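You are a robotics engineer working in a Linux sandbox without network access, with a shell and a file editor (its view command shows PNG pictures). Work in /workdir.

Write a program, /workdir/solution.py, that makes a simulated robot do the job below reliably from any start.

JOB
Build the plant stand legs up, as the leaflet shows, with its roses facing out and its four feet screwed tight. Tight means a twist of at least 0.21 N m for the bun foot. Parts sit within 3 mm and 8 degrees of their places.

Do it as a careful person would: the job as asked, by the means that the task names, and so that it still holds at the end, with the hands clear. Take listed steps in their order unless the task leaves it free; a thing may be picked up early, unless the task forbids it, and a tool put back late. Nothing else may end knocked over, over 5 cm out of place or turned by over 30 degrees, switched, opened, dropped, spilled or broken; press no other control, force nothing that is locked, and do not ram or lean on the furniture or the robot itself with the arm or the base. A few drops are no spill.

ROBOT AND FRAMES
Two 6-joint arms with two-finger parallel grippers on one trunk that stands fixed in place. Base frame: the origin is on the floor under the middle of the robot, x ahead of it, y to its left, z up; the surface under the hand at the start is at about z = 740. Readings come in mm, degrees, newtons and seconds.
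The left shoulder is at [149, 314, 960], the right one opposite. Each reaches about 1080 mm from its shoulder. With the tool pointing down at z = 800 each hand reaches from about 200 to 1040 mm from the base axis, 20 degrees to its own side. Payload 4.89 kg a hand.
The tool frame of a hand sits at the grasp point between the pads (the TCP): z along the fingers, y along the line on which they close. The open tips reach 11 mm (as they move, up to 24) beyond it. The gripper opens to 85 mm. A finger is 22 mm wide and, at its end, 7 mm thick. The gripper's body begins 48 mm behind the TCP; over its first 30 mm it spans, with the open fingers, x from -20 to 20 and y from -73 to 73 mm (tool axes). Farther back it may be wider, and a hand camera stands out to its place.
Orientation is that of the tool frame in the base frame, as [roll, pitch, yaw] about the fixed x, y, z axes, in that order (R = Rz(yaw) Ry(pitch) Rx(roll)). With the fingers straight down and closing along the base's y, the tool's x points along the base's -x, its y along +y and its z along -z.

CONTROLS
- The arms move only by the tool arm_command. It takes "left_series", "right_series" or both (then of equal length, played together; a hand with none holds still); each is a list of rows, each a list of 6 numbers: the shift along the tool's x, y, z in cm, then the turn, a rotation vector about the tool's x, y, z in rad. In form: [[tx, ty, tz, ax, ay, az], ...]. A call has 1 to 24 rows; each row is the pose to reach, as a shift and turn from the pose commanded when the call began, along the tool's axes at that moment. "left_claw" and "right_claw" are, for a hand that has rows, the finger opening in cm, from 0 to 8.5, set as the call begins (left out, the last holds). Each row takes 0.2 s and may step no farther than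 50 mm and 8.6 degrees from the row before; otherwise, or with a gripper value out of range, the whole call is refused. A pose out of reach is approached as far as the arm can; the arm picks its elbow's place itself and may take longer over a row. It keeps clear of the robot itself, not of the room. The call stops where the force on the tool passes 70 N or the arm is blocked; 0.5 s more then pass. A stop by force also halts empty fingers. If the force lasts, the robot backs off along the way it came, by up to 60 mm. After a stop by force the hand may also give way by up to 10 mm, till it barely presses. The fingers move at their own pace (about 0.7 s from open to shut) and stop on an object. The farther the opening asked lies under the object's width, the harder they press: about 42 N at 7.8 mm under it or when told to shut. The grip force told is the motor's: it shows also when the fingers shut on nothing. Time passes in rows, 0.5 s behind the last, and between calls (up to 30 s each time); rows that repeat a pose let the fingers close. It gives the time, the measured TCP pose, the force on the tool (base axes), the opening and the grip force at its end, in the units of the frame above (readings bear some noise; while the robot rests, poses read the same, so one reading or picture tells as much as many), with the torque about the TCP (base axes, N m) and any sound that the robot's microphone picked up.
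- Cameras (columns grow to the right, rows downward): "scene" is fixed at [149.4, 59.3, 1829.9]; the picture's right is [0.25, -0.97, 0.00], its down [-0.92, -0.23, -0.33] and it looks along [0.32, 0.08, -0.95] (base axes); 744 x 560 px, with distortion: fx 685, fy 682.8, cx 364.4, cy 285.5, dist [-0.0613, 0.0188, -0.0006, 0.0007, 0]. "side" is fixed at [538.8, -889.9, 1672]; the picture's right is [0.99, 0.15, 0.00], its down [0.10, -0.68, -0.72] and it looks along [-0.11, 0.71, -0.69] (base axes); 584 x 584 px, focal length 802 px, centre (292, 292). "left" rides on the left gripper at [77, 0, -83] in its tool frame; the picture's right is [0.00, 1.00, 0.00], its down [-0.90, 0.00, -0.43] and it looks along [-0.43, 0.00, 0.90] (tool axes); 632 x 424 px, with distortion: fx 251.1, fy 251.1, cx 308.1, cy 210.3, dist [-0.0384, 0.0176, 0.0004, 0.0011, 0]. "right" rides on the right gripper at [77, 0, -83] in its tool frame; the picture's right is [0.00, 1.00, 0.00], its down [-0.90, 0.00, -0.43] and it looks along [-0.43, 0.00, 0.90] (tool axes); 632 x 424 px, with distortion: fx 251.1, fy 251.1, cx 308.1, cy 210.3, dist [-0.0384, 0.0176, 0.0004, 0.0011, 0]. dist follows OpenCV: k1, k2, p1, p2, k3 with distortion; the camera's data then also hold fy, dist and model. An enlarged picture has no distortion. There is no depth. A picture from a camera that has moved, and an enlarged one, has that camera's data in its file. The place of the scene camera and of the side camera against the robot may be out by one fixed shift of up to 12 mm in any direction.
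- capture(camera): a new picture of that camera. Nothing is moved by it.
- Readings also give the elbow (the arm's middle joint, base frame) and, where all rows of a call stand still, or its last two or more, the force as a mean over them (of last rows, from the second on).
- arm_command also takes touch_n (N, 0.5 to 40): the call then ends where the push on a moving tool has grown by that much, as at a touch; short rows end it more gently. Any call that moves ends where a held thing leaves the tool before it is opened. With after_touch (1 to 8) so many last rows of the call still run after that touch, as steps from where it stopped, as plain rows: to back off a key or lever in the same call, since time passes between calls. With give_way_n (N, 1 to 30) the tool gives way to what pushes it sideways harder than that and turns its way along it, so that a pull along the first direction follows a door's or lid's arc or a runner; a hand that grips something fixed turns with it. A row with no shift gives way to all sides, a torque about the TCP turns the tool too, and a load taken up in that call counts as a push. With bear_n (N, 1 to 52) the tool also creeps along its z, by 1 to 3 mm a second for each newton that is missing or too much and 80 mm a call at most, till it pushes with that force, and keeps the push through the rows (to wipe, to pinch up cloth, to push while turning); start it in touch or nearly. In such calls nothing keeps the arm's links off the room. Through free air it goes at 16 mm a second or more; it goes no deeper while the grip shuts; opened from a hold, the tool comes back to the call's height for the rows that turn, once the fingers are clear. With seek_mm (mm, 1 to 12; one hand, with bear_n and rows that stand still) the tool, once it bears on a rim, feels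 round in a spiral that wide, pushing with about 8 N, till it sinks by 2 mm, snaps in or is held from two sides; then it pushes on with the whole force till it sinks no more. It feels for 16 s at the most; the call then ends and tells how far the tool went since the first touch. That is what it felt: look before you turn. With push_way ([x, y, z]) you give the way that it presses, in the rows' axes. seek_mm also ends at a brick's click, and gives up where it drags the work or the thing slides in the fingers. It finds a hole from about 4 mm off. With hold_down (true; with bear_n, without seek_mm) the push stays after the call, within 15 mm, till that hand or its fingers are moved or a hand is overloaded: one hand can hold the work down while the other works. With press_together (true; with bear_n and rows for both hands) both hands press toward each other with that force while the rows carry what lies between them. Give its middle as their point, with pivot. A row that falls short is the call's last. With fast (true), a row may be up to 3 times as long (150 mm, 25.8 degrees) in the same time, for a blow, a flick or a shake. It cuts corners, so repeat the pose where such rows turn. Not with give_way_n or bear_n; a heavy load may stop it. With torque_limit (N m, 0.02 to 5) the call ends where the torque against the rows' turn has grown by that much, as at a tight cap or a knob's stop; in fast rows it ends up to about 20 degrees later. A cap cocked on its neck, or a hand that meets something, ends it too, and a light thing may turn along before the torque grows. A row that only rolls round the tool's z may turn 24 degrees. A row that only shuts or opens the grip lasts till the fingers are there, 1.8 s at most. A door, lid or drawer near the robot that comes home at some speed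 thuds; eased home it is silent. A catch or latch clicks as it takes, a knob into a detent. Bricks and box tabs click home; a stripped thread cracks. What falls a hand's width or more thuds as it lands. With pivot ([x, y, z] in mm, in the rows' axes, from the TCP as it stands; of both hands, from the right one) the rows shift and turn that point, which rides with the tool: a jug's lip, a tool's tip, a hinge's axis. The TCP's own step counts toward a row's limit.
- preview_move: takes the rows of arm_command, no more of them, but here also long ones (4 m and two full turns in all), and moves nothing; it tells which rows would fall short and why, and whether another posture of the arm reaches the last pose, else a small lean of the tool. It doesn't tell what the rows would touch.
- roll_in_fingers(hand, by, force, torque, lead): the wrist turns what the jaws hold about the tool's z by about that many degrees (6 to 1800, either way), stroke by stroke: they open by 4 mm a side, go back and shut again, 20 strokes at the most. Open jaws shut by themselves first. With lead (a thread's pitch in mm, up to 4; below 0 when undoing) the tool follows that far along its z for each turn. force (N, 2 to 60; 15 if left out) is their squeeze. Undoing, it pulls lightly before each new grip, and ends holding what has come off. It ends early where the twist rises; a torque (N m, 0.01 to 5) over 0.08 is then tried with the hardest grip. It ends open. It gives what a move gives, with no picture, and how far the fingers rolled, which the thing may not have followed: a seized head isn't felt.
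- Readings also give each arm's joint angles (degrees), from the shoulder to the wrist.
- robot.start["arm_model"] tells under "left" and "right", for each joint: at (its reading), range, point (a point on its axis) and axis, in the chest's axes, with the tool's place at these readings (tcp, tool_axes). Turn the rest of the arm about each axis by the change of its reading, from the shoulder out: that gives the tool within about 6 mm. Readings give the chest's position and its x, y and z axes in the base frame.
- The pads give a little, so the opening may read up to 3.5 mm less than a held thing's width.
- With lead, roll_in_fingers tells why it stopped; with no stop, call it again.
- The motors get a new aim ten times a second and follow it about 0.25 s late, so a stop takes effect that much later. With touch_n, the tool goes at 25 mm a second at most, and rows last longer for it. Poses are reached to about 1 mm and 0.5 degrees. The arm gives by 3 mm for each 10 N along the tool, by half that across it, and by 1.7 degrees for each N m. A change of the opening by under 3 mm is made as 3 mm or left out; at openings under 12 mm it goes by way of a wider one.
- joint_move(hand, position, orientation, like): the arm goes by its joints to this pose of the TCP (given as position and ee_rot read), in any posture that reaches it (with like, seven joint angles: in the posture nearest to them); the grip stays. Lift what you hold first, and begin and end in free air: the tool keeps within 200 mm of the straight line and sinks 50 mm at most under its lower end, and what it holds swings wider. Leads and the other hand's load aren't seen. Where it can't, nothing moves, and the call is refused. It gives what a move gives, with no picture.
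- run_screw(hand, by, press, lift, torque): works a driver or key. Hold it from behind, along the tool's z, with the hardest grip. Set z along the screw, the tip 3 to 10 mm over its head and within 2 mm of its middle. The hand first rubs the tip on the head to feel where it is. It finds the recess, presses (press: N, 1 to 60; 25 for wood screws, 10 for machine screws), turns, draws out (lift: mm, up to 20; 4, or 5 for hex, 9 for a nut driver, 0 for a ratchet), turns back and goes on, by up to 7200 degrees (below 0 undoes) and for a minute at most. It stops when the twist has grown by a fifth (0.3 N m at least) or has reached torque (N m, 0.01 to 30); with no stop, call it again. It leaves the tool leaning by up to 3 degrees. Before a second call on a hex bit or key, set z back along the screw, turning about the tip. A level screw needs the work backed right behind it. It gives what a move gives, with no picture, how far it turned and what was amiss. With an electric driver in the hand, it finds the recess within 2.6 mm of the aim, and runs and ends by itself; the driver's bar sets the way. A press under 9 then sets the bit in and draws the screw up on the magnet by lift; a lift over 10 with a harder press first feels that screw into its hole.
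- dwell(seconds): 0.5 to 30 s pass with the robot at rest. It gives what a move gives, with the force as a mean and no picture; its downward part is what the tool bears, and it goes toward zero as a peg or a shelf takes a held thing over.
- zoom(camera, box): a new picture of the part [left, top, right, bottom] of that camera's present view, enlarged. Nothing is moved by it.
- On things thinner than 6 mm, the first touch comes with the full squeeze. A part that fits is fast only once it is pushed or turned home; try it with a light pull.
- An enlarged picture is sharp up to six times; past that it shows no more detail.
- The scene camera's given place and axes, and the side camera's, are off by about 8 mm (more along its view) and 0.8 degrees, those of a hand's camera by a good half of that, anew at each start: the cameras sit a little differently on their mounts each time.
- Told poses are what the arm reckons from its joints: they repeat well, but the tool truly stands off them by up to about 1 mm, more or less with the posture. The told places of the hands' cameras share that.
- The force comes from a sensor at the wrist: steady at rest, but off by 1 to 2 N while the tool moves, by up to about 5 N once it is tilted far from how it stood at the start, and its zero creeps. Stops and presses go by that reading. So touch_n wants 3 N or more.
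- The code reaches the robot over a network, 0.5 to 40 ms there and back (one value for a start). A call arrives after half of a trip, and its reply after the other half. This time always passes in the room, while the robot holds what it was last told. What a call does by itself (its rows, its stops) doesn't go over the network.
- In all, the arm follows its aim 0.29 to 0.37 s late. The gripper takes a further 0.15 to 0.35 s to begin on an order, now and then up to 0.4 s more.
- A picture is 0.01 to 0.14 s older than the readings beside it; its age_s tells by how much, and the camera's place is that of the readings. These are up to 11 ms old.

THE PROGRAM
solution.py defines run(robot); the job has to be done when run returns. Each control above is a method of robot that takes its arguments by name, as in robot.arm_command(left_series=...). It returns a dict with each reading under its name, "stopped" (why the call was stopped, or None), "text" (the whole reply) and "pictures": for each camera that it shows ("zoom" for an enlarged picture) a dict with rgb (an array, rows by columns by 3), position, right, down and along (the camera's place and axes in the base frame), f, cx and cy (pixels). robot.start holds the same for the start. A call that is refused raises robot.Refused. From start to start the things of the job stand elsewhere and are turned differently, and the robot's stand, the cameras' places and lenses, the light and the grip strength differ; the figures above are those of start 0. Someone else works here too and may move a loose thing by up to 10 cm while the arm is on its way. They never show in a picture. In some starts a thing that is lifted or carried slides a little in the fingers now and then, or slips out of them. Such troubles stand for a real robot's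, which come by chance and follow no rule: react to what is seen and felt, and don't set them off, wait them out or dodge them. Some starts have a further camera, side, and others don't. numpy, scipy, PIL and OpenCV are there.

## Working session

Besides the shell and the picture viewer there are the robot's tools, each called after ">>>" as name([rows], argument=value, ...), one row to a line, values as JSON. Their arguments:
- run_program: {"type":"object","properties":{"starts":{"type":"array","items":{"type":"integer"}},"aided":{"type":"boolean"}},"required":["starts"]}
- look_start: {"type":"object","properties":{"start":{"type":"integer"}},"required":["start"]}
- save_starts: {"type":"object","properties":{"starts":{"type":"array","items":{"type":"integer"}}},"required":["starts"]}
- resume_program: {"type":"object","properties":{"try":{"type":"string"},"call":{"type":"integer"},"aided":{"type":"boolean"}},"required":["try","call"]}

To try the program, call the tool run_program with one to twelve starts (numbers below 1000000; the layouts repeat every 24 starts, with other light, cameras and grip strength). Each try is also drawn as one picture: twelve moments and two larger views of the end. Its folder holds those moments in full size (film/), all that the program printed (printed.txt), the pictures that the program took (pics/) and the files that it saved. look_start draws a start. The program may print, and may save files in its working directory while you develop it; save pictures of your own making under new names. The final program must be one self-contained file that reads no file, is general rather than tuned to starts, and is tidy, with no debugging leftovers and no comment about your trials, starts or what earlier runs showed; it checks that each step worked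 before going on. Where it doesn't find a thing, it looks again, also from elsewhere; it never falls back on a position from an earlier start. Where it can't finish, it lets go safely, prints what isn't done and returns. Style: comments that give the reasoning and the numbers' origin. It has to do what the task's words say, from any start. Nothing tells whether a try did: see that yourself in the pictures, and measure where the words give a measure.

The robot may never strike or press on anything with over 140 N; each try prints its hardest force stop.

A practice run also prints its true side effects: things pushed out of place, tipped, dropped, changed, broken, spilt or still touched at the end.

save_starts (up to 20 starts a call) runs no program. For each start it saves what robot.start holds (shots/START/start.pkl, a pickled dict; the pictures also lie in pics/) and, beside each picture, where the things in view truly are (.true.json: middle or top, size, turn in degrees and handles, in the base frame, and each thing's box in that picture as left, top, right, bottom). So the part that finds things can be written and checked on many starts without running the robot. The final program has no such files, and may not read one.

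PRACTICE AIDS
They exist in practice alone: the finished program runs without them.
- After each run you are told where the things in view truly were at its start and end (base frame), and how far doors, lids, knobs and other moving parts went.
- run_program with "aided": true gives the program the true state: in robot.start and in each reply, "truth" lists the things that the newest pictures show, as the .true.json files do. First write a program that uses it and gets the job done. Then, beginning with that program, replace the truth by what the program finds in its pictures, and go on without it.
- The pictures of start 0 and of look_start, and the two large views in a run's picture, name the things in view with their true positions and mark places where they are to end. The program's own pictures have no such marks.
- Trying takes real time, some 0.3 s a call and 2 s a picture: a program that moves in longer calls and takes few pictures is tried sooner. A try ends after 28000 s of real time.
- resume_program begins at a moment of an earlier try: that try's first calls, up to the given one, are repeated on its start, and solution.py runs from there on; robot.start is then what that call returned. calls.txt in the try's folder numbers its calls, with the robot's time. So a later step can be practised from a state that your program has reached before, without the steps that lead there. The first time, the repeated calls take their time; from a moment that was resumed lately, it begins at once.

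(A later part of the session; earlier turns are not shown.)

```bash
cd /workdir && cat src/65_survey.py
```

```text
# ---------------------------------------------------------------- finding things in a picture

class Kind:
    """A kind of thing: its shape and paint, how many there are, and the ways in which it can rest.

    A rest is (tilts, period): turns that give about the same outline, and after how many degrees
    about the vertical that outline repeats (0 for a round one). The first rest is the usual one.
    `least` is the share of its lines that a picture has to show for the thing to count as found.
    """

    def __init__(self, name, shape, paint, count, rests, least=0.5):
        self.name, self.shape, self.paint, self.count, self.least = name, shape, paint, count, least
        self.skin = shape.skin(6)
        self.rests = [([self.resting(T) for T in tilts], period) for tilts, period in rests]

    def resting(self, tilt):
        """The pose, tilted so, that puts the middle over the origin and the lowest point at its height."""
        x, y, _ = apply(tilt, self.shape.middle * [0, 0, 1])
        return shift(-x, -y, -apply(tilt, self.shape.hull)[:, 2].min()) @ tilt

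    def nearest_rest(self, pose):
        """The rest that it would most nearly fall into from a pose."""
        return max((T @ S for tilts, _ in self.rests for T in tilts for S in SAME[self]), key=lambda T: T[2, :3] @ pose[2, :3])


class Thing:
    def __init__(self, kind, pose, support=1.0):
        self.kind, self.shape, self.pose, self.support = kind, kind.shape, pose, support
        # Once the thing is built in: where it belongs and where it was seen, in the stand's frame.
        self.seat = self.place = None
        # How often it has been gripped, and the (hand, hold) of each try that went amiss.
        self.times_gripped, self.mishaps = 0, []
        # Whether it has fallen since it was last seen, and whether it was found leaning on something.
        self.lost = self.askew = False

    @property
    def middle(self):
        return apply(self.pose, self.shape.middle)

    def solid(self, margin):
        return EASEL if self.kind is SHEET else self.shape, self.pose, margin


def turns(step):
    return [turn("z", a) for a in range(0, 360, step)]


def spun(tilts, *angles):
    return [turn("z", a) @ T for T in tilts for a in angles]


LEVEL, FLIPPED = np.eye(4), turn("x", 180)
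RAIL_FLIP = shift(z=RAIL_HEIGHT) @ FLIPPED
TOP = Kind("top", STAND, "top", 1, [([LEVEL], 90)])
PEGS = Kind("peg board", PEG_BOARD, "wood", 1, [([LEVEL], 90)], 0.3)
RACKS = Kind("rack", RACK, "wood", 1, [([LEVEL], 180)], 0.25)
SHEET = Kind("leaflet", LEAFLET, "white", 1, [([turn("z", -90) @ turn("x", LEAFLET_SLOPE)], 360)])
BLOCKS = Kind("corner block", BLOCK, "white", 4,
              [([LEVEL], 90), (spun([turn("x", 90), turn("x", -90)], 0, 180), 180)], 0.6)
APRONS = Kind("apron", APRON, "white", 4, [([LEVEL], 180), ([turn("x", -90), turn("x", 90)], 180), ([turn("y", 90)], 180)])
# A leg lies on its beads, its narrow end 3 degrees down.
LEGS = Kind("leg", LEG, "white", 4, [([LEVEL], 0), (spun([turn("y", 92.5)], 0, 180), 180), ([FLIPPED], 0)], 0.48)
RAILS = Kind("cross rail", RAIL, "green", 2, [([LEVEL, FLIPPED], 180), (spun([turn("x", 90)], 0, 180), 180)])
FEET = Kind("bun foot", FOOT, "white", 4, [([LEVEL], 0), ([FLIPPED], 0), ([turn("y", 90)], 360)], 0.66)
PARTS, LONG = (BLOCKS, APRONS, LEGS, RAILS, FEET), (APRONS, RAILS)
# Turns that leave each part as it was.
SAME = {BLOCKS: [LEVEL, shift(z=BLOCK_HEIGHT) @ turn("z", 90) @ FLIPPED], LEGS: turns(12), FEET: turns(12), RAILS: turns(180),
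        APRONS: [LEVEL, shift(z=APRON_HEIGHT) @ turn("y", 180)]}


class TopView:
    """A picture laid out flat on the bench and sorted by paint: +1 is that paint, -1 is not, 0 is not known."""

    CELL, ORIGIN = 1.5, np.array([-30.0, -KIT_WIDTH])

    def __init__(self, view, bench):
        self.view, self.bench = view, bench
        cells = grid(np.arange(-30, BENCH_DEPTH + 30, self.CELL), np.arange(-KIT_WIDTH, 30, self.CELL))
        points = apply(bench, cells)
        self.seen = view.clear(points) & (BENCH.distance(cells - [0, 0, 15]) < -3)
        if view.camera in HANDS:
            # Far off, a hand's camera sees the bench too coarsely and too flat.
            self.seen &= view.pixel(points) < 2.3
        tone = tones(view.colours(points))
        shade, warmth, green = np.moveaxis(tone - self._top_tone(tone), -1, 0)
        # Measured against the bench: white paint is 0.1 to 0.2 warmer, the top's pine 0.40, the holders' wood 0.54.
        wood, painted = ramp(warmth, 0.25, 0.35), ramp(green, 0.07, 0.13)
        bright = ramp(shade + 1.5 * np.clip(warmth, 0, 0.2), 0.15, 0.45)
        # A white face in the shade is no brighter than the bench, but tinted otherwise.
        shaded = 0.55 * ramp(np.hypot(warmth, 2 * green), 0.04, 0.09)
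        paints = {"white": np.maximum(bright * (1 - painted), shaded) * (1 - wood), "green": painted * (1 - wood),
                  "wood": wood, "top": bright * (1 - painted) * ramp(-warmth, -0.56, -0.48)}
        self.paints = {name: np.float32((2 * share - 1) * self.seen) for name, share in paints.items()}
        self.paints["wood"][paints["white"] > 0.5] = 0
        # Shadows darken the bench but hardly tint it.
        self.strange = self.seen & ((shade > 0.3) | (shade < -0.9) | (np.hypot(warmth / 2, green) > 0.1))

    def _top_tone(self, tone):
        """The tone that the bare bench has round each cell, followed from its shaded parts into the lamp's light."""
        coarse, seen = tone[::4, ::4], self.seen[::4, ::4]
        if not seen.any():
            return tone
        local = usual = np.median(coarse[seen & (coarse[..., 0] <= np.percentile(coarse[seen][:, 0], 30))], 0)
        for darker, brighter in [(-1, 0.3)] + [(-0.35, 0.2)] * 6:
            off = coarse - local
            bare = seen & (norm(off[..., 1:]) < 0.07) & (off[..., 0] > darker) & (off[..., 0] < brighter)
            layers = np.float32(np.dstack([coarse, bare]) * bare[..., None])
            sums = cv2.GaussianBlur(layers, (0, 0), 4) + 0.03 * cv2.GaussianBlur(layers, (0, 0), 15)
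            local = (sums[..., :3] + 1e-5 * usual) / (sums[..., 3:] + 1e-5)
        return cv2.resize(local, tone.shape[1::-1])

    def cell(self, points):
        """Row and column at which points show."""
        eye, points = apply(inverse(self.bench), self.view.eye), apply(inverse(self.bench), points)
        flat = eye[:2] + (points[..., :2] - eye[:2]) * eye[2] / np.maximum(eye[2] - points[..., 2:], 20)
        return (flat - self.ORIGIN) / self.CELL

    def frame(self, cell):
        """A frame on the bench at a row and column."""
        return self.bench @ shift(*(self.ORIGIN + self.CELL * np.array(cell)))

    def draw(self, mask, shape, T, corner=(0, 0)):
        for piece in shape.pieces:
            outline = np.rint(16 * (self.cell(apply(T, piece)) - corner)[:, ::-1]).astype(np.int32)
            cv2.fillConvexPoly(mask, cv2.convexHull(outline), 1, shift=4)
        return mask

    def blank(self, thing):
        """What a known thing covers says nothing about others, but parts do show against bare wood."""
        def outline(shape, border):
            mask = self.draw(np.zeros(self.seen.shape, np.uint8), shape, thing.pose)
            return cv2.dilate(mask, np.ones((border, border), np.uint8)) > 0

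        self.paints["wood"][outline(thing.shape, 3)] = 0
        if thing.kind.paint != "wood":
            painted = outline(STAND_RIM if thing.kind is TOP else thing.shape, 3)
            self.paints["white"][painted] = self.paints["green"][painted] = 0
        self.strange &= ~outline(thing.shape, 9)

    def bears_out(self, thing):
        """Whether a thing's outline is filled with its paint, and that paint doesn't go on round it."""
        inside = self.draw(np.zeros(self.seen.shape, np.uint8), thing.shape, thing.pose)
        rim = cv2.dilate(inside, np.ones((9, 9), np.uint8)) > cv2.dilate(inside, np.ones((5, 5), np.uint8))
        paint = self.paints[thing.kind.paint]
        return paint[inside > 0].sum() > 0.1 * inside.sum() and np.sum(paint[rim] > 0.2) < 0.2 * rim.sum()

    def votes(self, paint, points):
        """What the picture says of the rays through a two-dimensional array of points."""
        cells = np.float32(self.cell(points))
        return cv2.remap(self.paints[paint], cells[..., 1], cells[..., 0], cv2.INTER_LINEAR)

    def suspects(self, kinds):
        """Points at which there is enough unexplained paint for one of these kinds."""
        return [self.frame(bounds.mean(0))[:3, 3] for paint in sorted({kind.paint for kind in kinds})
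                for bounds in self.patches(paint, 400) if norm(np.ptp(bounds, axis=0)) * self.CELL < 330]

    def patches(self, paint, least):
        """Bounds (rows, columns) of the patches of a paint that cover at least that area."""
        mask = cv2.morphologyEx(np.uint8(self.paints[paint] > 0.2), cv2.MORPH_OPEN, np.ones((3, 3), np.uint8))
        # Aprons cut the rack into pieces.
        bridge = 33 if paint == "wood" else 3
        stats = cv2.connectedComponentsWithStats(cv2.dilate(mask, np.ones((bridge, bridge), np.uint8)))[2][1:]
        return [np.array([[y, x], [y + h, x + w]]) for x, y, w, h, area in stats if area * self.CELL ** 2 >= least]

    def match(self, kind, tilt, yaws, bounds):
        """The pose at which a thing's outline best covers its paint within bounds, and a merit up to 1."""
        middle, best = bounds.mean(0), (-1.0, None)
        for yaw in yaws:
            T = self.frame(middle) @ turn("z", yaw) @ tilt
            cells = self.cell(apply(T, kind.shape.hull))
            corner = np.floor(cells.min(0)) - 3
            inside = self.draw(np.zeros(np.int32(cells.max(0) - corner) + 5, np.uint8), kind.shape, T, corner)
            rim = cv2.dilate(inside, np.ones((5, 5), np.uint8)) - inside
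            # The outline may slide till its middle is at the bounds' edge; a rim of other colours counts for it.
            size = np.array(inside.shape)
            low, high = bounds[0] - size // 2, bounds[1] + size // 2 + 1
            window = cv2.getRectSubPix(self.paints[kind.paint], tuple((high - low)[::-1].tolist()),
                                       tuple(((low + high - 1) / 2)[::-1].tolist()))
            template = np.float32(0.7 * inside / inside.sum() - 0.3 * rim / rim.sum())
            _, merit, _, at = cv2.minMaxLoc(cv2.matchTemplate(window, template, cv2.TM_CCORR))
            if merit > best[0]:
                best = merit, self.frame(middle + low + at[::-1] - corner) @ turn("z", yaw)
        return best


def yaws_for(kind, period):
    """Yaws so close that the ends of the thing are never more than 3 mm off."""
    return np.linspace(0, period, int(np.radians(period) * kind.shape.radius / 6) + 1, endpoint=False)


def lying_freedom(mm, degrees):
    """A thing on a level surface can shift along it and turn about the vertical."""
    return spreads([mm, mm, 0.2], [0.1, 0.1, degrees])


def find_things(top, kinds, known, wanted, tumbled=False, refuted=()):
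    """Explain the picture's patches, the likeliest first; adds to `known` and gives what it found.

    `wanted` maps each kind to how many are missing. With `tumbled`, rests other than the usual count too.
    `refuted` are things that a closer look has not borne out.
    """
    found, tried, proposals = [], [], {}
    while True:
        offers = []
        for kind in (k for k in kinds if wanted[k] > sum(t.kind is k for t in found)):
            size = np.sort(np.ptp(kind.shape.bounds, axis=0))
            for bounds in top.patches(kind.paint, 0.3 * size[0] * size[1]):
                if norm(np.ptp(bounds, axis=0)) * top.CELL < 0.45 * size[1 + (size[2] > 100)]:
                    continue
                for n, (tilts, period) in enumerate(kind.rests if tumbled else kind.rests[:1 + (kind is LEGS)]):
                    key = (kind, n, bounds.tobytes())
                    if key not in proposals:
                        proposals[key] = top.match(kind, tilts[0], yaws_for(kind, period), bounds)
                    if proposals[key][0] > 0.25 and key not in tried:
                        offers.append((proposals[key][0], key, tilts, proposals[key][1]))
        if not offers:
            return found
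        _, key, tilts, frame = max(offers, key=lambda offer: offer[0])
        # Several kinds may cover the same spot about equally well; their edges decide.
        rivals = [o for o in offers if norm(o[3][:2, 3] - frame[:2, 3]) < 40 and o[0] > proposals[key][0] - 0.15]
        tried += [o[1] for o in rivals]
        thing = max((confirm(top.view, key[0], frame, tilts, known) for _, key, tilts, frame in rivals), key=lambda t: t.support)
        least = thing.kind.least + 0.25 * any(t.kind is thing.kind and norm(t.middle - thing.middle) < 12 for t in refuted)
        painted = thing.kind not in PARTS or top.bears_out(thing)
        if thing.support > least and painted and not any(overlap(thing, other) for other in known):
            found.append(thing)
            known.append(thing)
            top.blank(thing)
            tried = [k for k in tried if k not in [o[1] for o in rivals] or k[0] is thing.kind]


def overlap(a, b):
    shape, T, _ = b.solid(0.0)
    points = np.vstack([a.kind.skin, a.shape.middle + 0.5 * (a.shape.hull - a.shape.middle)])
    return shape.distance(apply(inverse(T) @ a.pose, points)).min() < -4


def confirm(view, kind, frame, tilts, known):
    """The best edge fit of a thing whose outline shows at this frame on the bench."""
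    for base in known:
        if base.kind in (PEGS, RACKS) and kind in PARTS:
            # What would cut into a board stands on it, and so is nearer to the camera than it seemed.
            board, skin = base.shape.boxes[0], apply(inverse(base.pose) @ frame @ tilts[0], kind.skin)
            if np.any(np.all((skin[:, :2] > board[0, :2] + 4) & (skin[:, :2] < board[1, :2] - 4), 1) & (skin[:, 2] < board[1, 2])):
                ray = view.eye - frame[:3, 3]
                frame = shift(*ray * board[1, 2] / ray[2]) @ frame
                break
    others = screens(known, frame[:3, 3])
    return max((examine(view, kind, frame @ tilt, lying_freedom(4, 6), 5, others) for tilt in tilts), key=lambda t: t.support)


def examine(view, kind, T, freedom, reach, others):
    """Fit a loose thing to its edges, and again if it then proves to be turned the other way round."""
    T, support = fit([view], kind.shape, T, freedom, reach, others)
    turned = right_way_round(view, kind, T, others)
    if apart(T, turned)[1] > 1:
        T, support = fit([view], kind.shape, turned, freedom, 2.5, others)
    return Thing(kind, T, support)


def likely_poses(tops, kind, centre, solids):
    """Poses near a point on the bench in which a part best fills the room that its paint takes in several views."""
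    def merits(turned, middles):
        index = np.rint((points @ turned.as_matrix().transpose(0, 2, 1) + middles[:, None] - origin) / step).astype(int)
        return evidence[tuple(np.clip(index, 0, np.array(evidence.shape) - 1).T)].mean(0)

    step, origin, random = 3.0, centre - [180, 180, 6], np.random.default_rng(0)
    cells = origin + step * np.moveaxis(np.mgrid[:121, :121, :76], 0, -1)
    votes = np.array([top.votes(kind.paint, cells.reshape(121 * 121, -1, 3)) for top in tops])
    # A view that shows something else there outweighs two that show the paint.
    evidence = np.minimum(votes, 2 * votes).mean(0).reshape(cells.shape[:3])
    for shape, T, _ in solids:
        near = (evidence > -1) & (norm(cells - apply(T, shape.middle)) < shape.radius)
        evidence[near] -= 2 * (shape.distance(apply(inverse(T), cells[near])) < -1)
    evidence = np.pad(evidence[1:-1, 1:-1, 1:-1], 1, constant_values=-1)
    if evidence.max() < 0.3:
        return []
    points = 0.92 * (random.choice(kind.skin, 90) - kind.shape.middle)
    levers = np.sqrt(np.mean(norm(points)[:, None] ** 2 - points ** 2, 0))
    # The best of many random poses each climb on by ever smaller random steps.
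    turned, middles = Rotation.random(15000, random), random.choice(cells[evidence > 0.6 * evidence.max()], 15000)
    best = np.argsort(-merits(turned, middles))[:40]
    for stride in np.geomspace(8, 0.8, 16):
        steps = stride * random.normal(size=(40 * 60, 6)) * (np.arange(40 * 60) % 60 > 0)[:, None]
        turned = turned[np.repeat(best, 60)] * Rotation.from_rotvec(steps[:, 3:] / levers)
        middles = middles[np.repeat(best, 60)] + steps[:, :3]
        scores = merits(turned, middles)
        best = 60 * np.arange(40) + scores.reshape(40, 60).argmax(1)
    return [from_twist(np.r_[middles[k], turned[k].as_rotvec()]) @ shift(*-kind.shape.middle)
            for k in best[np.argsort(-scores[best])] if scores[k] > max(0.2, scores.max() - 0.15)]


def find_askew(tops, kind, centre, known):
    """A part that lies on, in or against other things, from several views; or None."""
    views, others = [top.view for top in tops if top.view.camera in HANDS], screens(known, centre)
    solids = [thing.solid(0.0) for thing in known] + [(BENCH, tops[0].bench, 0.0)]
    found = []
    for T in likely_poses(tops, kind, centre, solids)[:20]:
        for reach in (10, 4):
            T, support = fit(views, kind.shape, T, spreads([reach / 2] * 3, [reach] * 3), reach, others)
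        found.append(Thing(kind, T, support))
    # The paint has already spoken for these poses, so the edges have less to prove.
    found = [thing for thing in found if thing.support > kind.least - 0.1 and not any(overlap(thing, other) for other in known)]
    return max(found, key=lambda thing: thing.support, default=None)


def refit_held(views, shape, T, others, mm, degrees, reach):
    """Fit a part that sits between the pads, where it can only slide and turn."""
    return fit(views, shape, T, spreads([mm, 0.6, mm], [0.4, degrees, 0.4]), reach, others, views[0].tool @ PADS)[0]


def find_held(view, shape, T, others, drops, tips):
    """Look for a part in the fingers at pose T, and where it would be after these drops and tips.

    Gives the share of its lines that show, and its pose.
    """
    def lines(U):
        return Edges(view, shape, U, 1.2, others).lengths(view)

    def merit(U):
        # Nearly half of a wrong pose's lines meet some edge by chance; a pose that hides its lines proves nothing.
        due, shown = lines(U)
        *sideways, rise = ((U @ inverse(T) @ pads) - pads)[:3, 3]
        drop, tip = max(-rise, 0), apart(T, U)[1]
        # A part slides down, not up or sideways, and it tips only as it slides.
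        doubt = 0.03 * tip / (1 + 0.4 * drop) + 0.02 * (norm(np.array(sideways)) + max(rise, 0)) + 0.002 * drop
        return (shown - 0.45 * due) / max(expected, 100) - min(doubt, 0.14) + 0.04 * (U is unmoved)

    pads = view.tool @ PADS
    unmoved = best = refit_held([view], shape, T, others, 1.0, 1.0, 2.5)
    expected, shown = lines(unmoved)
    if shown < 0.9 * max(expected, 100):
        starts = (shift(z=-drop) @ pads @ turn("y", tip) @ inverse(pads) @ T for drop in drops for tip in tips)
        best = max([unmoved] + [refit_held([view], shape, U, others, 2.0, 4.0, 3.5) for U in starts], key=merit)
    due, shown = lines(best)
    return shown / max(due, 100), best


def screens(things, point, *without):
    """The solids that may hide what stands at a point."""
    return [t.solid(0.5) for t in things if t not in without and norm(t.middle - point) < t.shape.radius + 300]


def right_way_round(view, kind, T, others):
    """A part's outline hardly tells where its slots, its rose or its notch are; look at those alone."""
    if kind is BLOCKS and T[2, 2] > 0.7:
        poses = [T @ turn("z", a) for a in (0, 90, 180, 270)]
        return poses[np.argmax([Edges(view, SLOT_RIMS, U, 1.2, others).support() + 0.12 * (U is poses[0]) for U in poses])]
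    if kind is APRONS:
        poses = [T, T @ turn("z", 180)]
        return poses[np.argmax([rose_sign(view, U, others) for U in poses])]
    if kind is RAILS and abs(T[2, 2]) > 0.7:
        upright = T if T[2, 2] > 0 else T @ RAIL_FLIP
        notched = shows_notch(view, upright, others)
        return T if notched is None else upright if notched else upright @ RAIL_FLIP
    return T


def rose_sign(view, T, others):
    """Above 0 where the rose's place shows pink, below 0 where it is in plain sight and doesn't."""
    points = apply(T, np.array(list(itertools.product(range(-6, 7, 2), (-7, -8, -9), range(14, 26, 2)))))
    seen = view.clear(points) & in_sight(view.eye, points, [(APRON_BODY, T, 0.0), *others])
    if seen.sum() < 12:
        return 0.0
    # The rose is 0.25 less green than the white paint round it.
    paint = np.median(tones(view.colours(apply(T, grid(np.arange(-48, 49, 4.0), np.array([-3.0, 3.0]), APRON_HEIGHT))))[..., 2])
    pink = paint - np.percentile(tones(view.colours(points[None, seen]))[0, :, 2], 15)
    return (pink - 0.08) * seen.mean()


def shows_notch(view, T, others):
    """Whether a rail's upper face has steps across it near its middle; None where that is hidden."""
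    x = np.arange(-45, 45.1, 0.5)
    points = apply(T, grid(x, np.arange(-4, 5.0), RAIL_HEIGHT))
    middle = (np.abs(x) > 6) & (np.abs(x) < 15)
    seen = view.clear(points[:, 4]) & in_sight(view.eye, points[:, 4], others)
    if not seen[middle].all():
        return None
    shade = tones(view.colours(points))[..., 0].mean(1)
    steps = np.abs(np.roll(shade, 2) - np.roll(shade, -2))
    return steps[middle].max() > 0.04 + 2 * np.median(steps[seen])


def find_top(view, bench):
    """The stand's top; a camera that isn't calibrated yet shows it a little too high, low or tilted."""
    top = TopView(view, bench)
    area = np.int32((np.array([[80, -KIT_WIDTH + 100], [BACK_ROW - 40, -100]]) - top.ORIGIN) / top.CELL)
    T = top.match(TOP, LEVEL, yaws_for(TOP, 90), area)[1]
    for reach in (8, 3):
        T, support = fit([view], STAND, T, spreads([8, 8, 10], [0.8, 0.8, 4]), reach)
    ray = view.eye - T[:3, 3]
    return Thing(TOP, shift(*T[:3, 3] + ray * (bench[2, 3] - T[2, 3]) / ray[2]) @ turn("z", heading(T[:3, 0])), support)


def find_leaflet(top):
    """The sheet's lower edge: bench in front, white behind it, over the sheet's width."""
    strip = Kind("strip", Shape(hidden=[box(0, 12, -210, 210, 0, 0.1)]), "white", 1, [])
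    bounds = np.int32((np.array([[BACK_ROW - 40, -800], [BACK_ROW + 90, -210]]) - top.ORIGIN) / top.CELL)
    _, frame = top.match(strip, LEVEL, np.arange(-10, 11), bounds)
    T = frame @ turn("z", -90) @ turn("x", LEAFLET_SLOPE)
    # Wipe out the printed lines, which would pass for the sheet's edges.
    plain = copy.copy(top.view)
    plain.rgb = cv2.morphologyEx(plain.rgb, cv2.MORPH_CLOSE, np.ones((9, 9), np.uint8))
    for reach in (14, 5):
        T, support = fit([plain], LEAFLET, T, lying_freedom(10, 1.5), reach)
    return Thing(SHEET, T, support)


def find_clutter(top):
    """Boxes round whatever else stands on the bench."""
    mask = cv2.morphologyEx(np.uint8(top.strange), cv2.MORPH_OPEN, cv2.getStructuringElement(cv2.MORPH_ELLIPSE, (5, 5)))
    boxes = []
    for x, y, w, h, area in cv2.connectedComponentsWithStats(mask)[2][1:]:
        (u0, v0), (u1, v1) = top.ORIGIN + top.CELL * np.array([[y, x], [y + h, x + w]])
        # One view doesn't tell heights: large things in the back row count as leaflets, the rest as jars.
        if area * top.CELL ** 2 > 300:
            boxes.append(box(u0, u1, v0, v1, 0, 265 if u1 > BACK_ROW + 60 and area * top.CELL ** 2 > 4000 else 65))
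    return [(Shape(hidden=[b]), top.bench, 3.0) for b in boxes]
```

```bash
cd /workdir && cat src/90_build.py
```

```text
# ---------------------------------------------------------------- putting the stand together

TIGHT = 0.3     # N m; the 0.21 asked for, and three times the torque sensor's scatter
PITCH = 1.0     # of the rods' M6 thread


def rods_at(kind, seat):
    """The rods that tell where a part goes. A rail's far rod is behind the fingers; the other three stand in for it."""
    if kind is RAILS:
        return [T[:3, 3] for T in at_corners(0)]
    return apply(seat, [[-ROD_PITCH, 0, 0], [ROD_PITCH, 0, 0]] if kind is APRONS else [[0, 0, 0]])


class Builder(Handler):
    """Takes the parts from the bench to their seats."""

    def sight_stand(self, hand):
        """Follow small shifts of the stand, if enough of it shows; tightening a foot turns it by some degrees."""
        site, view = self.site, self.look(hand)
        rails = [part for part in site.built_in() if part.kind is RAILS]
        shape, place, own = (CROSS, rails[0].seat, rails) if len(rails) == 2 else (STAND, LEVEL, [site.stand])
        others = screens(site.things, site.stand.middle, *own)
        for mm, degrees, reach in ((2, 0.7, 4), (5, 3, 12), (8, 5, 22)):
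            T, support = fit([view], shape, site.stand.pose @ place, lying_freedom(mm, degrees), reach, others)
            if support > 0.6 and len(Edges(view, shape, T, 1.2, others).points) > 60:
                site.move_stand(T @ inverse(place))
                return

    def sight_built(self, hand, part, fresh=False):
        """Measure where a part sits on the stand, and if it is fresh there, which way round; gives whether it was found."""
        site, kind = self.site, part.kind
        view, others = self.look(hand, part.pose, part.shape.bounds), site.screens(part)
        freedom, reach = spreads([1, 1, 4 if fresh else 0.2], [0.1, 0.1, 4]), 10 if fresh else 3
        # A block is free to spin on its rod.
        for spin in range(0, 90, 10) if kind is BLOCKS else [0]:
            T, support = fit([view], part.shape, part.pose @ turn("z", spin), freedom, reach, others)
            if support > kind.least + 0.2 * (spin > 0):
                break
        else:
            return False
        part.pose = right_way_round(view, kind, T, others) if fresh or spin else T
        part.place = inverse(site.stand.pose) @ part.pose
        # One picture tells the height to about 3 mm. A block that has a tongue in a slot can neither turn far nor come off.
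        off, turned = apart(part.seat, part.place)
        joined = kind is BLOCKS and any(t.kind is APRONS and norm(t.middle - part.middle) < 90 for t in site.built_in())
        if (off > 7 or turned > 8) and not joined:
            part.seat = None
            raise Trouble(f"a {kind.name} doesn't sit as it should")
        return True

    def sight_tips(self, hand, rods):
        """The stand's pose as the tips of these rods show it."""
        site = self.site
        views, others = [], site.screens(site.stand)
        for rod in rods:
            T = site.stand.pose @ shift(*rod[:2], ROD_TIP)
            if self.rig.lens(hand).shows(T[:3, 3], 12):
                views.append(self.look(hand, T, box(-3, 3, -3, 3, -14, 0)))
        freedom = spreads([2, 2, 0.1], [0.02, 0.02, 0.5 * (len(views) > 1)])
        T, support = fit(views, TIPS, site.stand.pose, freedom, 4, others) if views else (None, 0.0)
        if support < 0.5:
            raise Trouble("the stand is no longer where it was")
        return T

    def sight_seat(self, hand, kind, seat):
        """The pose that a part takes at a seat, measured on the very rods or slots that it goes onto."""
        if kind is not APRONS:
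            return self.sight_tips(hand, rods_at(kind, seat)) @ seat
        blocks = [min(self.site.of(BLOCKS), key=lambda b: norm(b.seat[:3, 3] - rod)) for rod in rods_at(kind, seat)]
        if not all([self.sight_built(hand, block) for block in blocks]):
            raise Trouble("a corner block is no longer where it was")
        # The tongues reach into the slots from 16 to 12 mm off the rods.
        ends = [apply(block.pose, slot) for block, slot in zip(blocks, ([14, 0, 0], [0, 14, 0]))]
        T = self.site.stand.pose @ seat
        twist = heading(ends[1] - ends[0]) - heading(T[:3, 0])
        return shift(*np.mean(ends, 0)[:2], T[2, 3]) @ turn("z", twist) @ shift(*-T[:3, 3]) @ T

    def aiming_pose(self, hand, seat, hover):
        """A pose beside `hover` from which neither the fingers nor their part hide what it goes onto."""
        def merit(offset):
            tool = shift(*offset) @ hover
            lens = self.rig.lens(hand, tool)
            seen = lens.shows(marks, 12) & in_sight(lens.eye, marks, [(fingers, tool, 3.0), (load.part.shape, tool @ load.seated, 2.0)])
            # Should the part fall, it is easier to get at beside the stand than inside it.
            return seen.mean() - 0.002 * norm(offset) + 0.002 * offset @ unit(stand[:3, :3] @ seat[:3, 3] * [1, 1, 0])

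        load, stand = self.site.loads[hand], self.site.stand.pose
        fingers, kind = Shape(hidden=finger_boxes(self.rig.opening(hand))), load.part.kind
        ring = (BOARD + BLOCK_HEIGHT, 16) if kind is APRONS else (ROD_TIP, 7)
        marks = apply(stand, np.vstack([ring_marks(*rod[:2], *ring, 1, 8)[:, :3] for rod in rods_at(kind, seat)]))
        across = hover[:3, 1]
        offsets = [y * across + x * np.cross(across, UP) for y in (-40, 40, -58, 58) for x in (0, -25, 25)]
        room, skin = self._room(hand, NO_ARM), self._skin(hand, None)
        poses = (shift(*offset) @ hover for offset in sorted(offsets, key=merit, reverse=True))
        return next((T for T in poses if room.gap_along([T], skin) > 0), hover)

    def take_aim(self, hand, seat, spin, high):
        """Measure the held part and its seat from the same place, so that the camera's errors cancel."""
        site, load = self.site, self.site.loads[hand]
        self.check_hold(hand, True)
        hover = load.tool_for(raised(site.stand.pose @ seat @ spin, high))
        self.travel(hand, self.aiming_pose(hand, seat, hover), below=high)
        self.check_hold(hand, self.sight_held(hand, closely=True))
        self.sight_stand(hand)
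        return self.sight_seat(hand, load.part.kind, seat) @ spin

    def release_height(self, hand, pose, high):
        """How far above its seat a part has to be let go, as it now sits in the fingers, for the hand to stay clear."""
        load = self.site.loads[hand]
        room, tool = self._room(hand, NO_ARM), load.tool_for(pose)
        # A rail is let go just short of where the two notches can catch, so that it is free to find its way.
        for early in [RAIL_HEIGHT + 1.5] if load.part.kind is RAILS else EARLY.get(load.part.kind, [0]):
            way = [raised(tool, h) for h in np.linspace(early, high, 9)]
            gap = min(room.gap_along(way, hand_skin(opening)) for opening in (load.hold.width, load.hold.opening))
            if gap > (1.5 if 0 < early < 12 else -1.5):
                return early
        raise Stuck(f"the {load.part.kind.name} sits too badly in the fingers")

    def start_on(self, hand, pose, mouth, feel):
        """Bring a part down past the rods' tips or the slots' rims; gives whether it went in."""
        rig, load = self.rig, self.site.loads[hand]
        tool, kind = load.tool_for(pose), load.part.kind
        self.move(hand, raised(tool, rig.pose(hand)[2, 3] - tool[2, 3]))
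        if kind is APRONS and rig.glide(hand, raised(tool, mouth + 35), 20.0):
            return False
        offset = self.line_up(hand, raised(tool, mouth + 5))
        if offset is None:
            return False
        free_torque = rig.torque(hand) if kind in LONG else None
        rig.glide(hand, raised(tool, mouth - (10.5 if kind is RAILS else 8)) @ offset, 1.5, touch_n=5)
        if feel and kind not in LONG and rig.pose(hand)[2, 3] - tool[2, 3] > mouth - 4:
            rig.bear_down(hand, 12, np.zeros((2, 3)), seek_mm=3)
        if rig.pose(hand)[2, 3] - tool[2, 3] > mouth - 4:
            return False
        # A long part that catches at one end tips in the fingers, which takes 0.2 N m, before the force tells.
        return kind not in LONG or abs((rig.torque(hand) - free_torque) @ tool[:3, 1]) < 0.13

    def lower(self, hand, pose, early):
        """Let a part that has been started slide down till it is `early` short of its seat, or can go on alone."""
        rig, load = self.rig, self.site.loads[hand]

        def left():
            return (rig.pose(hand) @ load.seated)[2, 3] - pose[2, 3] - early

        for nudge in ring_marks(0, 0, 3, 1.0, 1, 7)[[0, 3, 6, 2, 5, 1, 4, 0], :3]:
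            stopped = left() > 6 and rig.glide(hand, raised(rig.aim[hand], 4 - left()), 5.0, touch_n=14)
            if not stopped:
                rig.glide(hand, raised(rig.aim[hand], -left() - 2 * (early == 0)), 1.5, touch_n=6)
            if left() > 3 and load.part.kind is not APRONS:
                self.sight_held(hand)
            if left() < 3 or left() + early < EARLY.get(load.part.kind, [0])[-1]:
                return
            # A tip or an edge has caught inside; ease off and come down a little to one side.
            self.move(hand, shift(*nudge) @ rig.aim[hand])
        raise Stuck(f"the {load.part.kind.name} sticks above its seat")

    def feel_top(self, hand, point, over, forces=()):
        """How far a part's top is above the point where it belongs, felt with shut fingers that start `over` it.

        While it stands proud, they rub it down with these forces in turn.
        """
        rig, tool = self.rig, self.rig.aim[hand]
        lowest_tip = [np.clip(-200 * tool[2, 0], -11, 11), 0, tip_reach(0)]
        tool = shift(*point - apply(tool, lowest_tip)) @ tool
        self.move(hand, raised(rig.aim[hand], tool[2, 3] + over - rig.aim[hand][2, 3]), 12.0)
        self.move(hand, raised(tool, over))
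        rig.grip(hand, 0)
        rig.glide(hand, raised(tool, -4), 1.5, touch_n=4)
        for force in forces:
            if rig.pose(hand)[2, 3] - tool[2, 3] < 2.5:
                break
            # The circle is wider than the play on the rods, the joints' sticking and the arm's give together.
            rig.bear_down(hand, force, np.vstack([ring_marks(0, 0, 0, 3.5, 1, 10)[:, :3]] * 2 + [np.zeros((2, 3))]))
        proud = rig.pose(hand)[2, 3] - tool[2, 3]
        self.move(hand, raised(tool, over), 12.0)
        return proud

    def press_home(self, hand, pose, load, early):
        """Press an apron or a rail onto its seat; gives whether it is down."""
        kind = load.part.kind
        # The rods leave room over an apron only where it was held; the upper rail is pressed on the crossing.
        along = apply(inverse(load.seated), [0, 0, tip_reach(0)])[0]
        point = apply(pose, [0.0 if pose[2, 2] < 0 else along, 0, 0])
        point[2] = apply(pose, kind.shape.hull)[:, 2].max()
        return self.feel_top(hand, point, early + 8, (6, 10, 16)) < 2.5

    def roll(self, hand, pose, way):
        """Turn a foot on (way 1) or off (-1) till it stops or comes free; gives the reason for the stop."""
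        rig = self.rig
        # The thread takes four turns, and a call makes about three.
        for _ in range(4):
            stopped = rig.call("roll_in_fingers", hand=hand, by=1800 * way, force=20, lead=PITCH * way,
                               torque=TIGHT if way > 0 else 3 * TIGHT)["stopped"]
            rig.aim[hand] = rig.pose(hand)
            if stopped:
                return stopped
            # The strokes drift off the foot's axis.
            self.move(hand, shift(*pose[:2, 3] - rig.aim[hand][:2, 3]) @ rig.aim[hand])
        return ""

    def screw(self, hand, pose):
        """Screw on a foot that has been started on its rod; if it doesn't end tight and down on the rail, take it off again."""
        rig, load = self.rig, self.site.loads[hand]
        rig.glide(hand, raised(rig.aim[hand], -4), 1.0, touch_n=4)
        del self.site.loads[hand]
        tight, tool = "torque asked" in self.roll(hand, pose, 1), rig.aim[hand]
        proud = self.feel_top(hand, pose[:3, 3] + FOOT_HEIGHT * UP, 20)
        if not tight or proud > 2:
            rig.grip(hand, load.hold.opening)
            self.move(hand, shift(*load.tool_for(raised(pose, proud))[:3, 3] - tool[:3, 3]) @ tool, 5.0)
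            self.roll(hand, pose, -1)
            rig.grip(hand, load.hold.shut)
            self.site.loads[hand] = load
            raise BadHold("a bun foot doesn't screw down")

    def thread(self, hand, seat, spin):
        """Start the held part on its rods or in its slots, and lower it or screw it down."""
        rig, site, load = self.rig, self.site, self.site.loads[hand]
        kind = load.part.kind
        high = ROD_TIP + SIGHT - seat_height(kind, seat)
        for attempt in range(3):
            pose = self.take_aim(hand, seat, spin, high)
            early = self.release_height(hand, site.stand.pose @ seat @ spin, high)
            if self.start_on(hand, pose, BLOCK_HEIGHT if kind is APRONS else high - SIGHT, attempt > 0):
                return self.screw(hand, pose) if kind is FEET else self.lower(hand, pose, early)
            self.move(hand, raised(rig.aim[hand], pose[2, 3] + high - load.part.pose[2, 3]), 18.0)
        raise Stuck(f"the {kind.name} doesn't go on")

    def put_on(self, grip, seat):
        """Put the held part on its seat, and make sure by touch and by sight that it is there."""
        rig, site, hand = self.rig, self.site, grip.hand
        load, part = site.loads[hand], site.loads[hand].part
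        kind, spin = part.kind, inverse(site.stand.pose @ seat) @ grip.pose
        try:
            self.thread(hand, seat, spin)
        except Dropped:
            # A part that was already lined up has most likely fallen onto its seat.
            if kind is FEET or norm((part.pose - site.stand.pose @ seat)[:2, 3]) > 6:
                raise
            part.lost = False
        pose = site.stand.pose @ seat @ spin
        site.loads.pop(hand, None)
        rig.grip(hand, load.hold.opening)
        # The rods keep the hand off blocks and legs, which have nothing to catch on.
        down = kind not in LONG or self.press_home(hand, pose, load, part.pose[2, 3] - pose[2, 3])
        part.seat = part.place = seat
        site.move_stand(site.stand.pose)
        above = load.tool_for(pose)[2, 3] + ROD_TIP + SIGHT - seat_height(kind, seat) - 30
        self.move(hand, raised(rig.aim[hand], max(above - rig.aim[hand][2, 3], 20)), 18.0)
        self.sight_stand(hand)
        if not (kind is FEET or self.sight_built(hand, part, fresh=True) and down):
            part.seat, part.lost = None, True
            raise Trouble(f"the {kind.name} isn't down on its seat")

    def lift_clear(self):
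        """Raise each busy hand, with what it holds, over what is near it."""
        rig, site = self.rig, self.site
        site.forget_lost()
        for hand in HANDS:
            if not self.parked[hand]:
                lowest = apply(rig.pose(hand), self._skin(hand, None))[:, 2].min()
                near = norm(rig.pose(hand)[:2, 3] - site.stand.pose[:2, 3]) < 170
                rise = site.bench[2, 3] + (ROD_TIP + 25 if near else 30) - lowest
                if rise > 0:
                    rig.glide(hand, raised(rig.pose(hand), rise), 12.0)

    def recover(self, troubles):
        """Get the hands clear and empty; unless only a hold was bad, look over the bench anew."""
        self.lift_clear()
        if self.site.loads and len(troubles) > 1:
            self.survey(True)
        for hand in list(self.site.loads):
            self.put_back(hand)
        if not all(isinstance(trouble, BadHold) for trouble in troubles):
            self.survey(True)

    def advance(self, kind, seats):
        """Make one move toward filling one of these seats."""
        site = self.site
        if not site.loose(kind):
            site.refuted.clear()
            raise Trouble(f"a {kind.name} is not to be found")
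        busy = next((hand for hand in HANDS if not self.parked[hand]), None)
        plan = Planner(self.rig, site).next_move(site.loose(kind), seats, busy)
        if not plan:
            for part in site.loose(kind):
                site.refute(part)
            raise Trouble(f"no hand can get at a {kind.name}")
        part, pick, put, seat = plan
        try:
            if self.pick(part, pick):
                if seat is not None:
                    self.put_on(put, seat)
                else:
                    self.rake(put) if isinstance(put, Stroke) else self.set_down(put)
        except Trouble as trouble:
            if not isinstance(trouble, (BadHold, Dropped)):
                part.mishaps.append((pick.hand, pick.hold))
            elif isinstance(trouble, Stuck):
                site.mishaps.append((pick.hand, pick.hold, seat.tobytes()))
            raise

    def steps_left(self):
        """The leaflet's steps that aren't finished: the kind of part, its free seats, and how many are to go on."""
        for kind, seats, count in STEPS:
            taken = [part.seat for part in self.site.built_in() if part.kind is kind]
            done = sum(any(T is seat for seat in seats) for T in taken)
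            if done < count:
                # The second rail goes across the first.
                yield kind, [seat for seat in seats if not any(T[:3, 0] @ seat[:3, 0] > 0.9 for T in taken)], count - done

    def build(self):
        """Work through the steps; give up when many moves and troubles in a row bring nothing."""
        most, effort, troubles = 0, 0, []
        for kind, seats, _ in iter(lambda: next(self.steps_left(), None), None):
            built = len(self.site.built_in())
            most, effort = max(most, built), 0 if built > most else effort + (3 if troubles else 1)
            if effort > 50:
                return
            try:
                if troubles:
                    self.recover(troubles)
                    troubles = []
                else:
                    self.advance(kind, seats)
            except Trouble as trouble:
                print(trouble)
                troubles.append(trouble)

    def stand_down(self):
        """Leave both hands empty and away from the work."""
        self.lift_clear()
        for step, hands in ((self.put_back, list(self.site.loads)), (self.park, HANDS)):
            for hand in hands:
                try:
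                    step(hand)
                except Trouble as trouble:
                    print(trouble)


def run(robot):
    builder = Builder(robot)
    try:
        builder.calibrate()
        builder.survey(False)
        builder.build()
    except Trouble as trouble:
        print(trouble)
    builder.stand_down()
    left = [f"{count} x {kind.name}" for kind, _, count in builder.steps_left()]
    print("Not done; still to go on: " + ", ".join(left) if left else "The stand is built and its feet are tight.")
```

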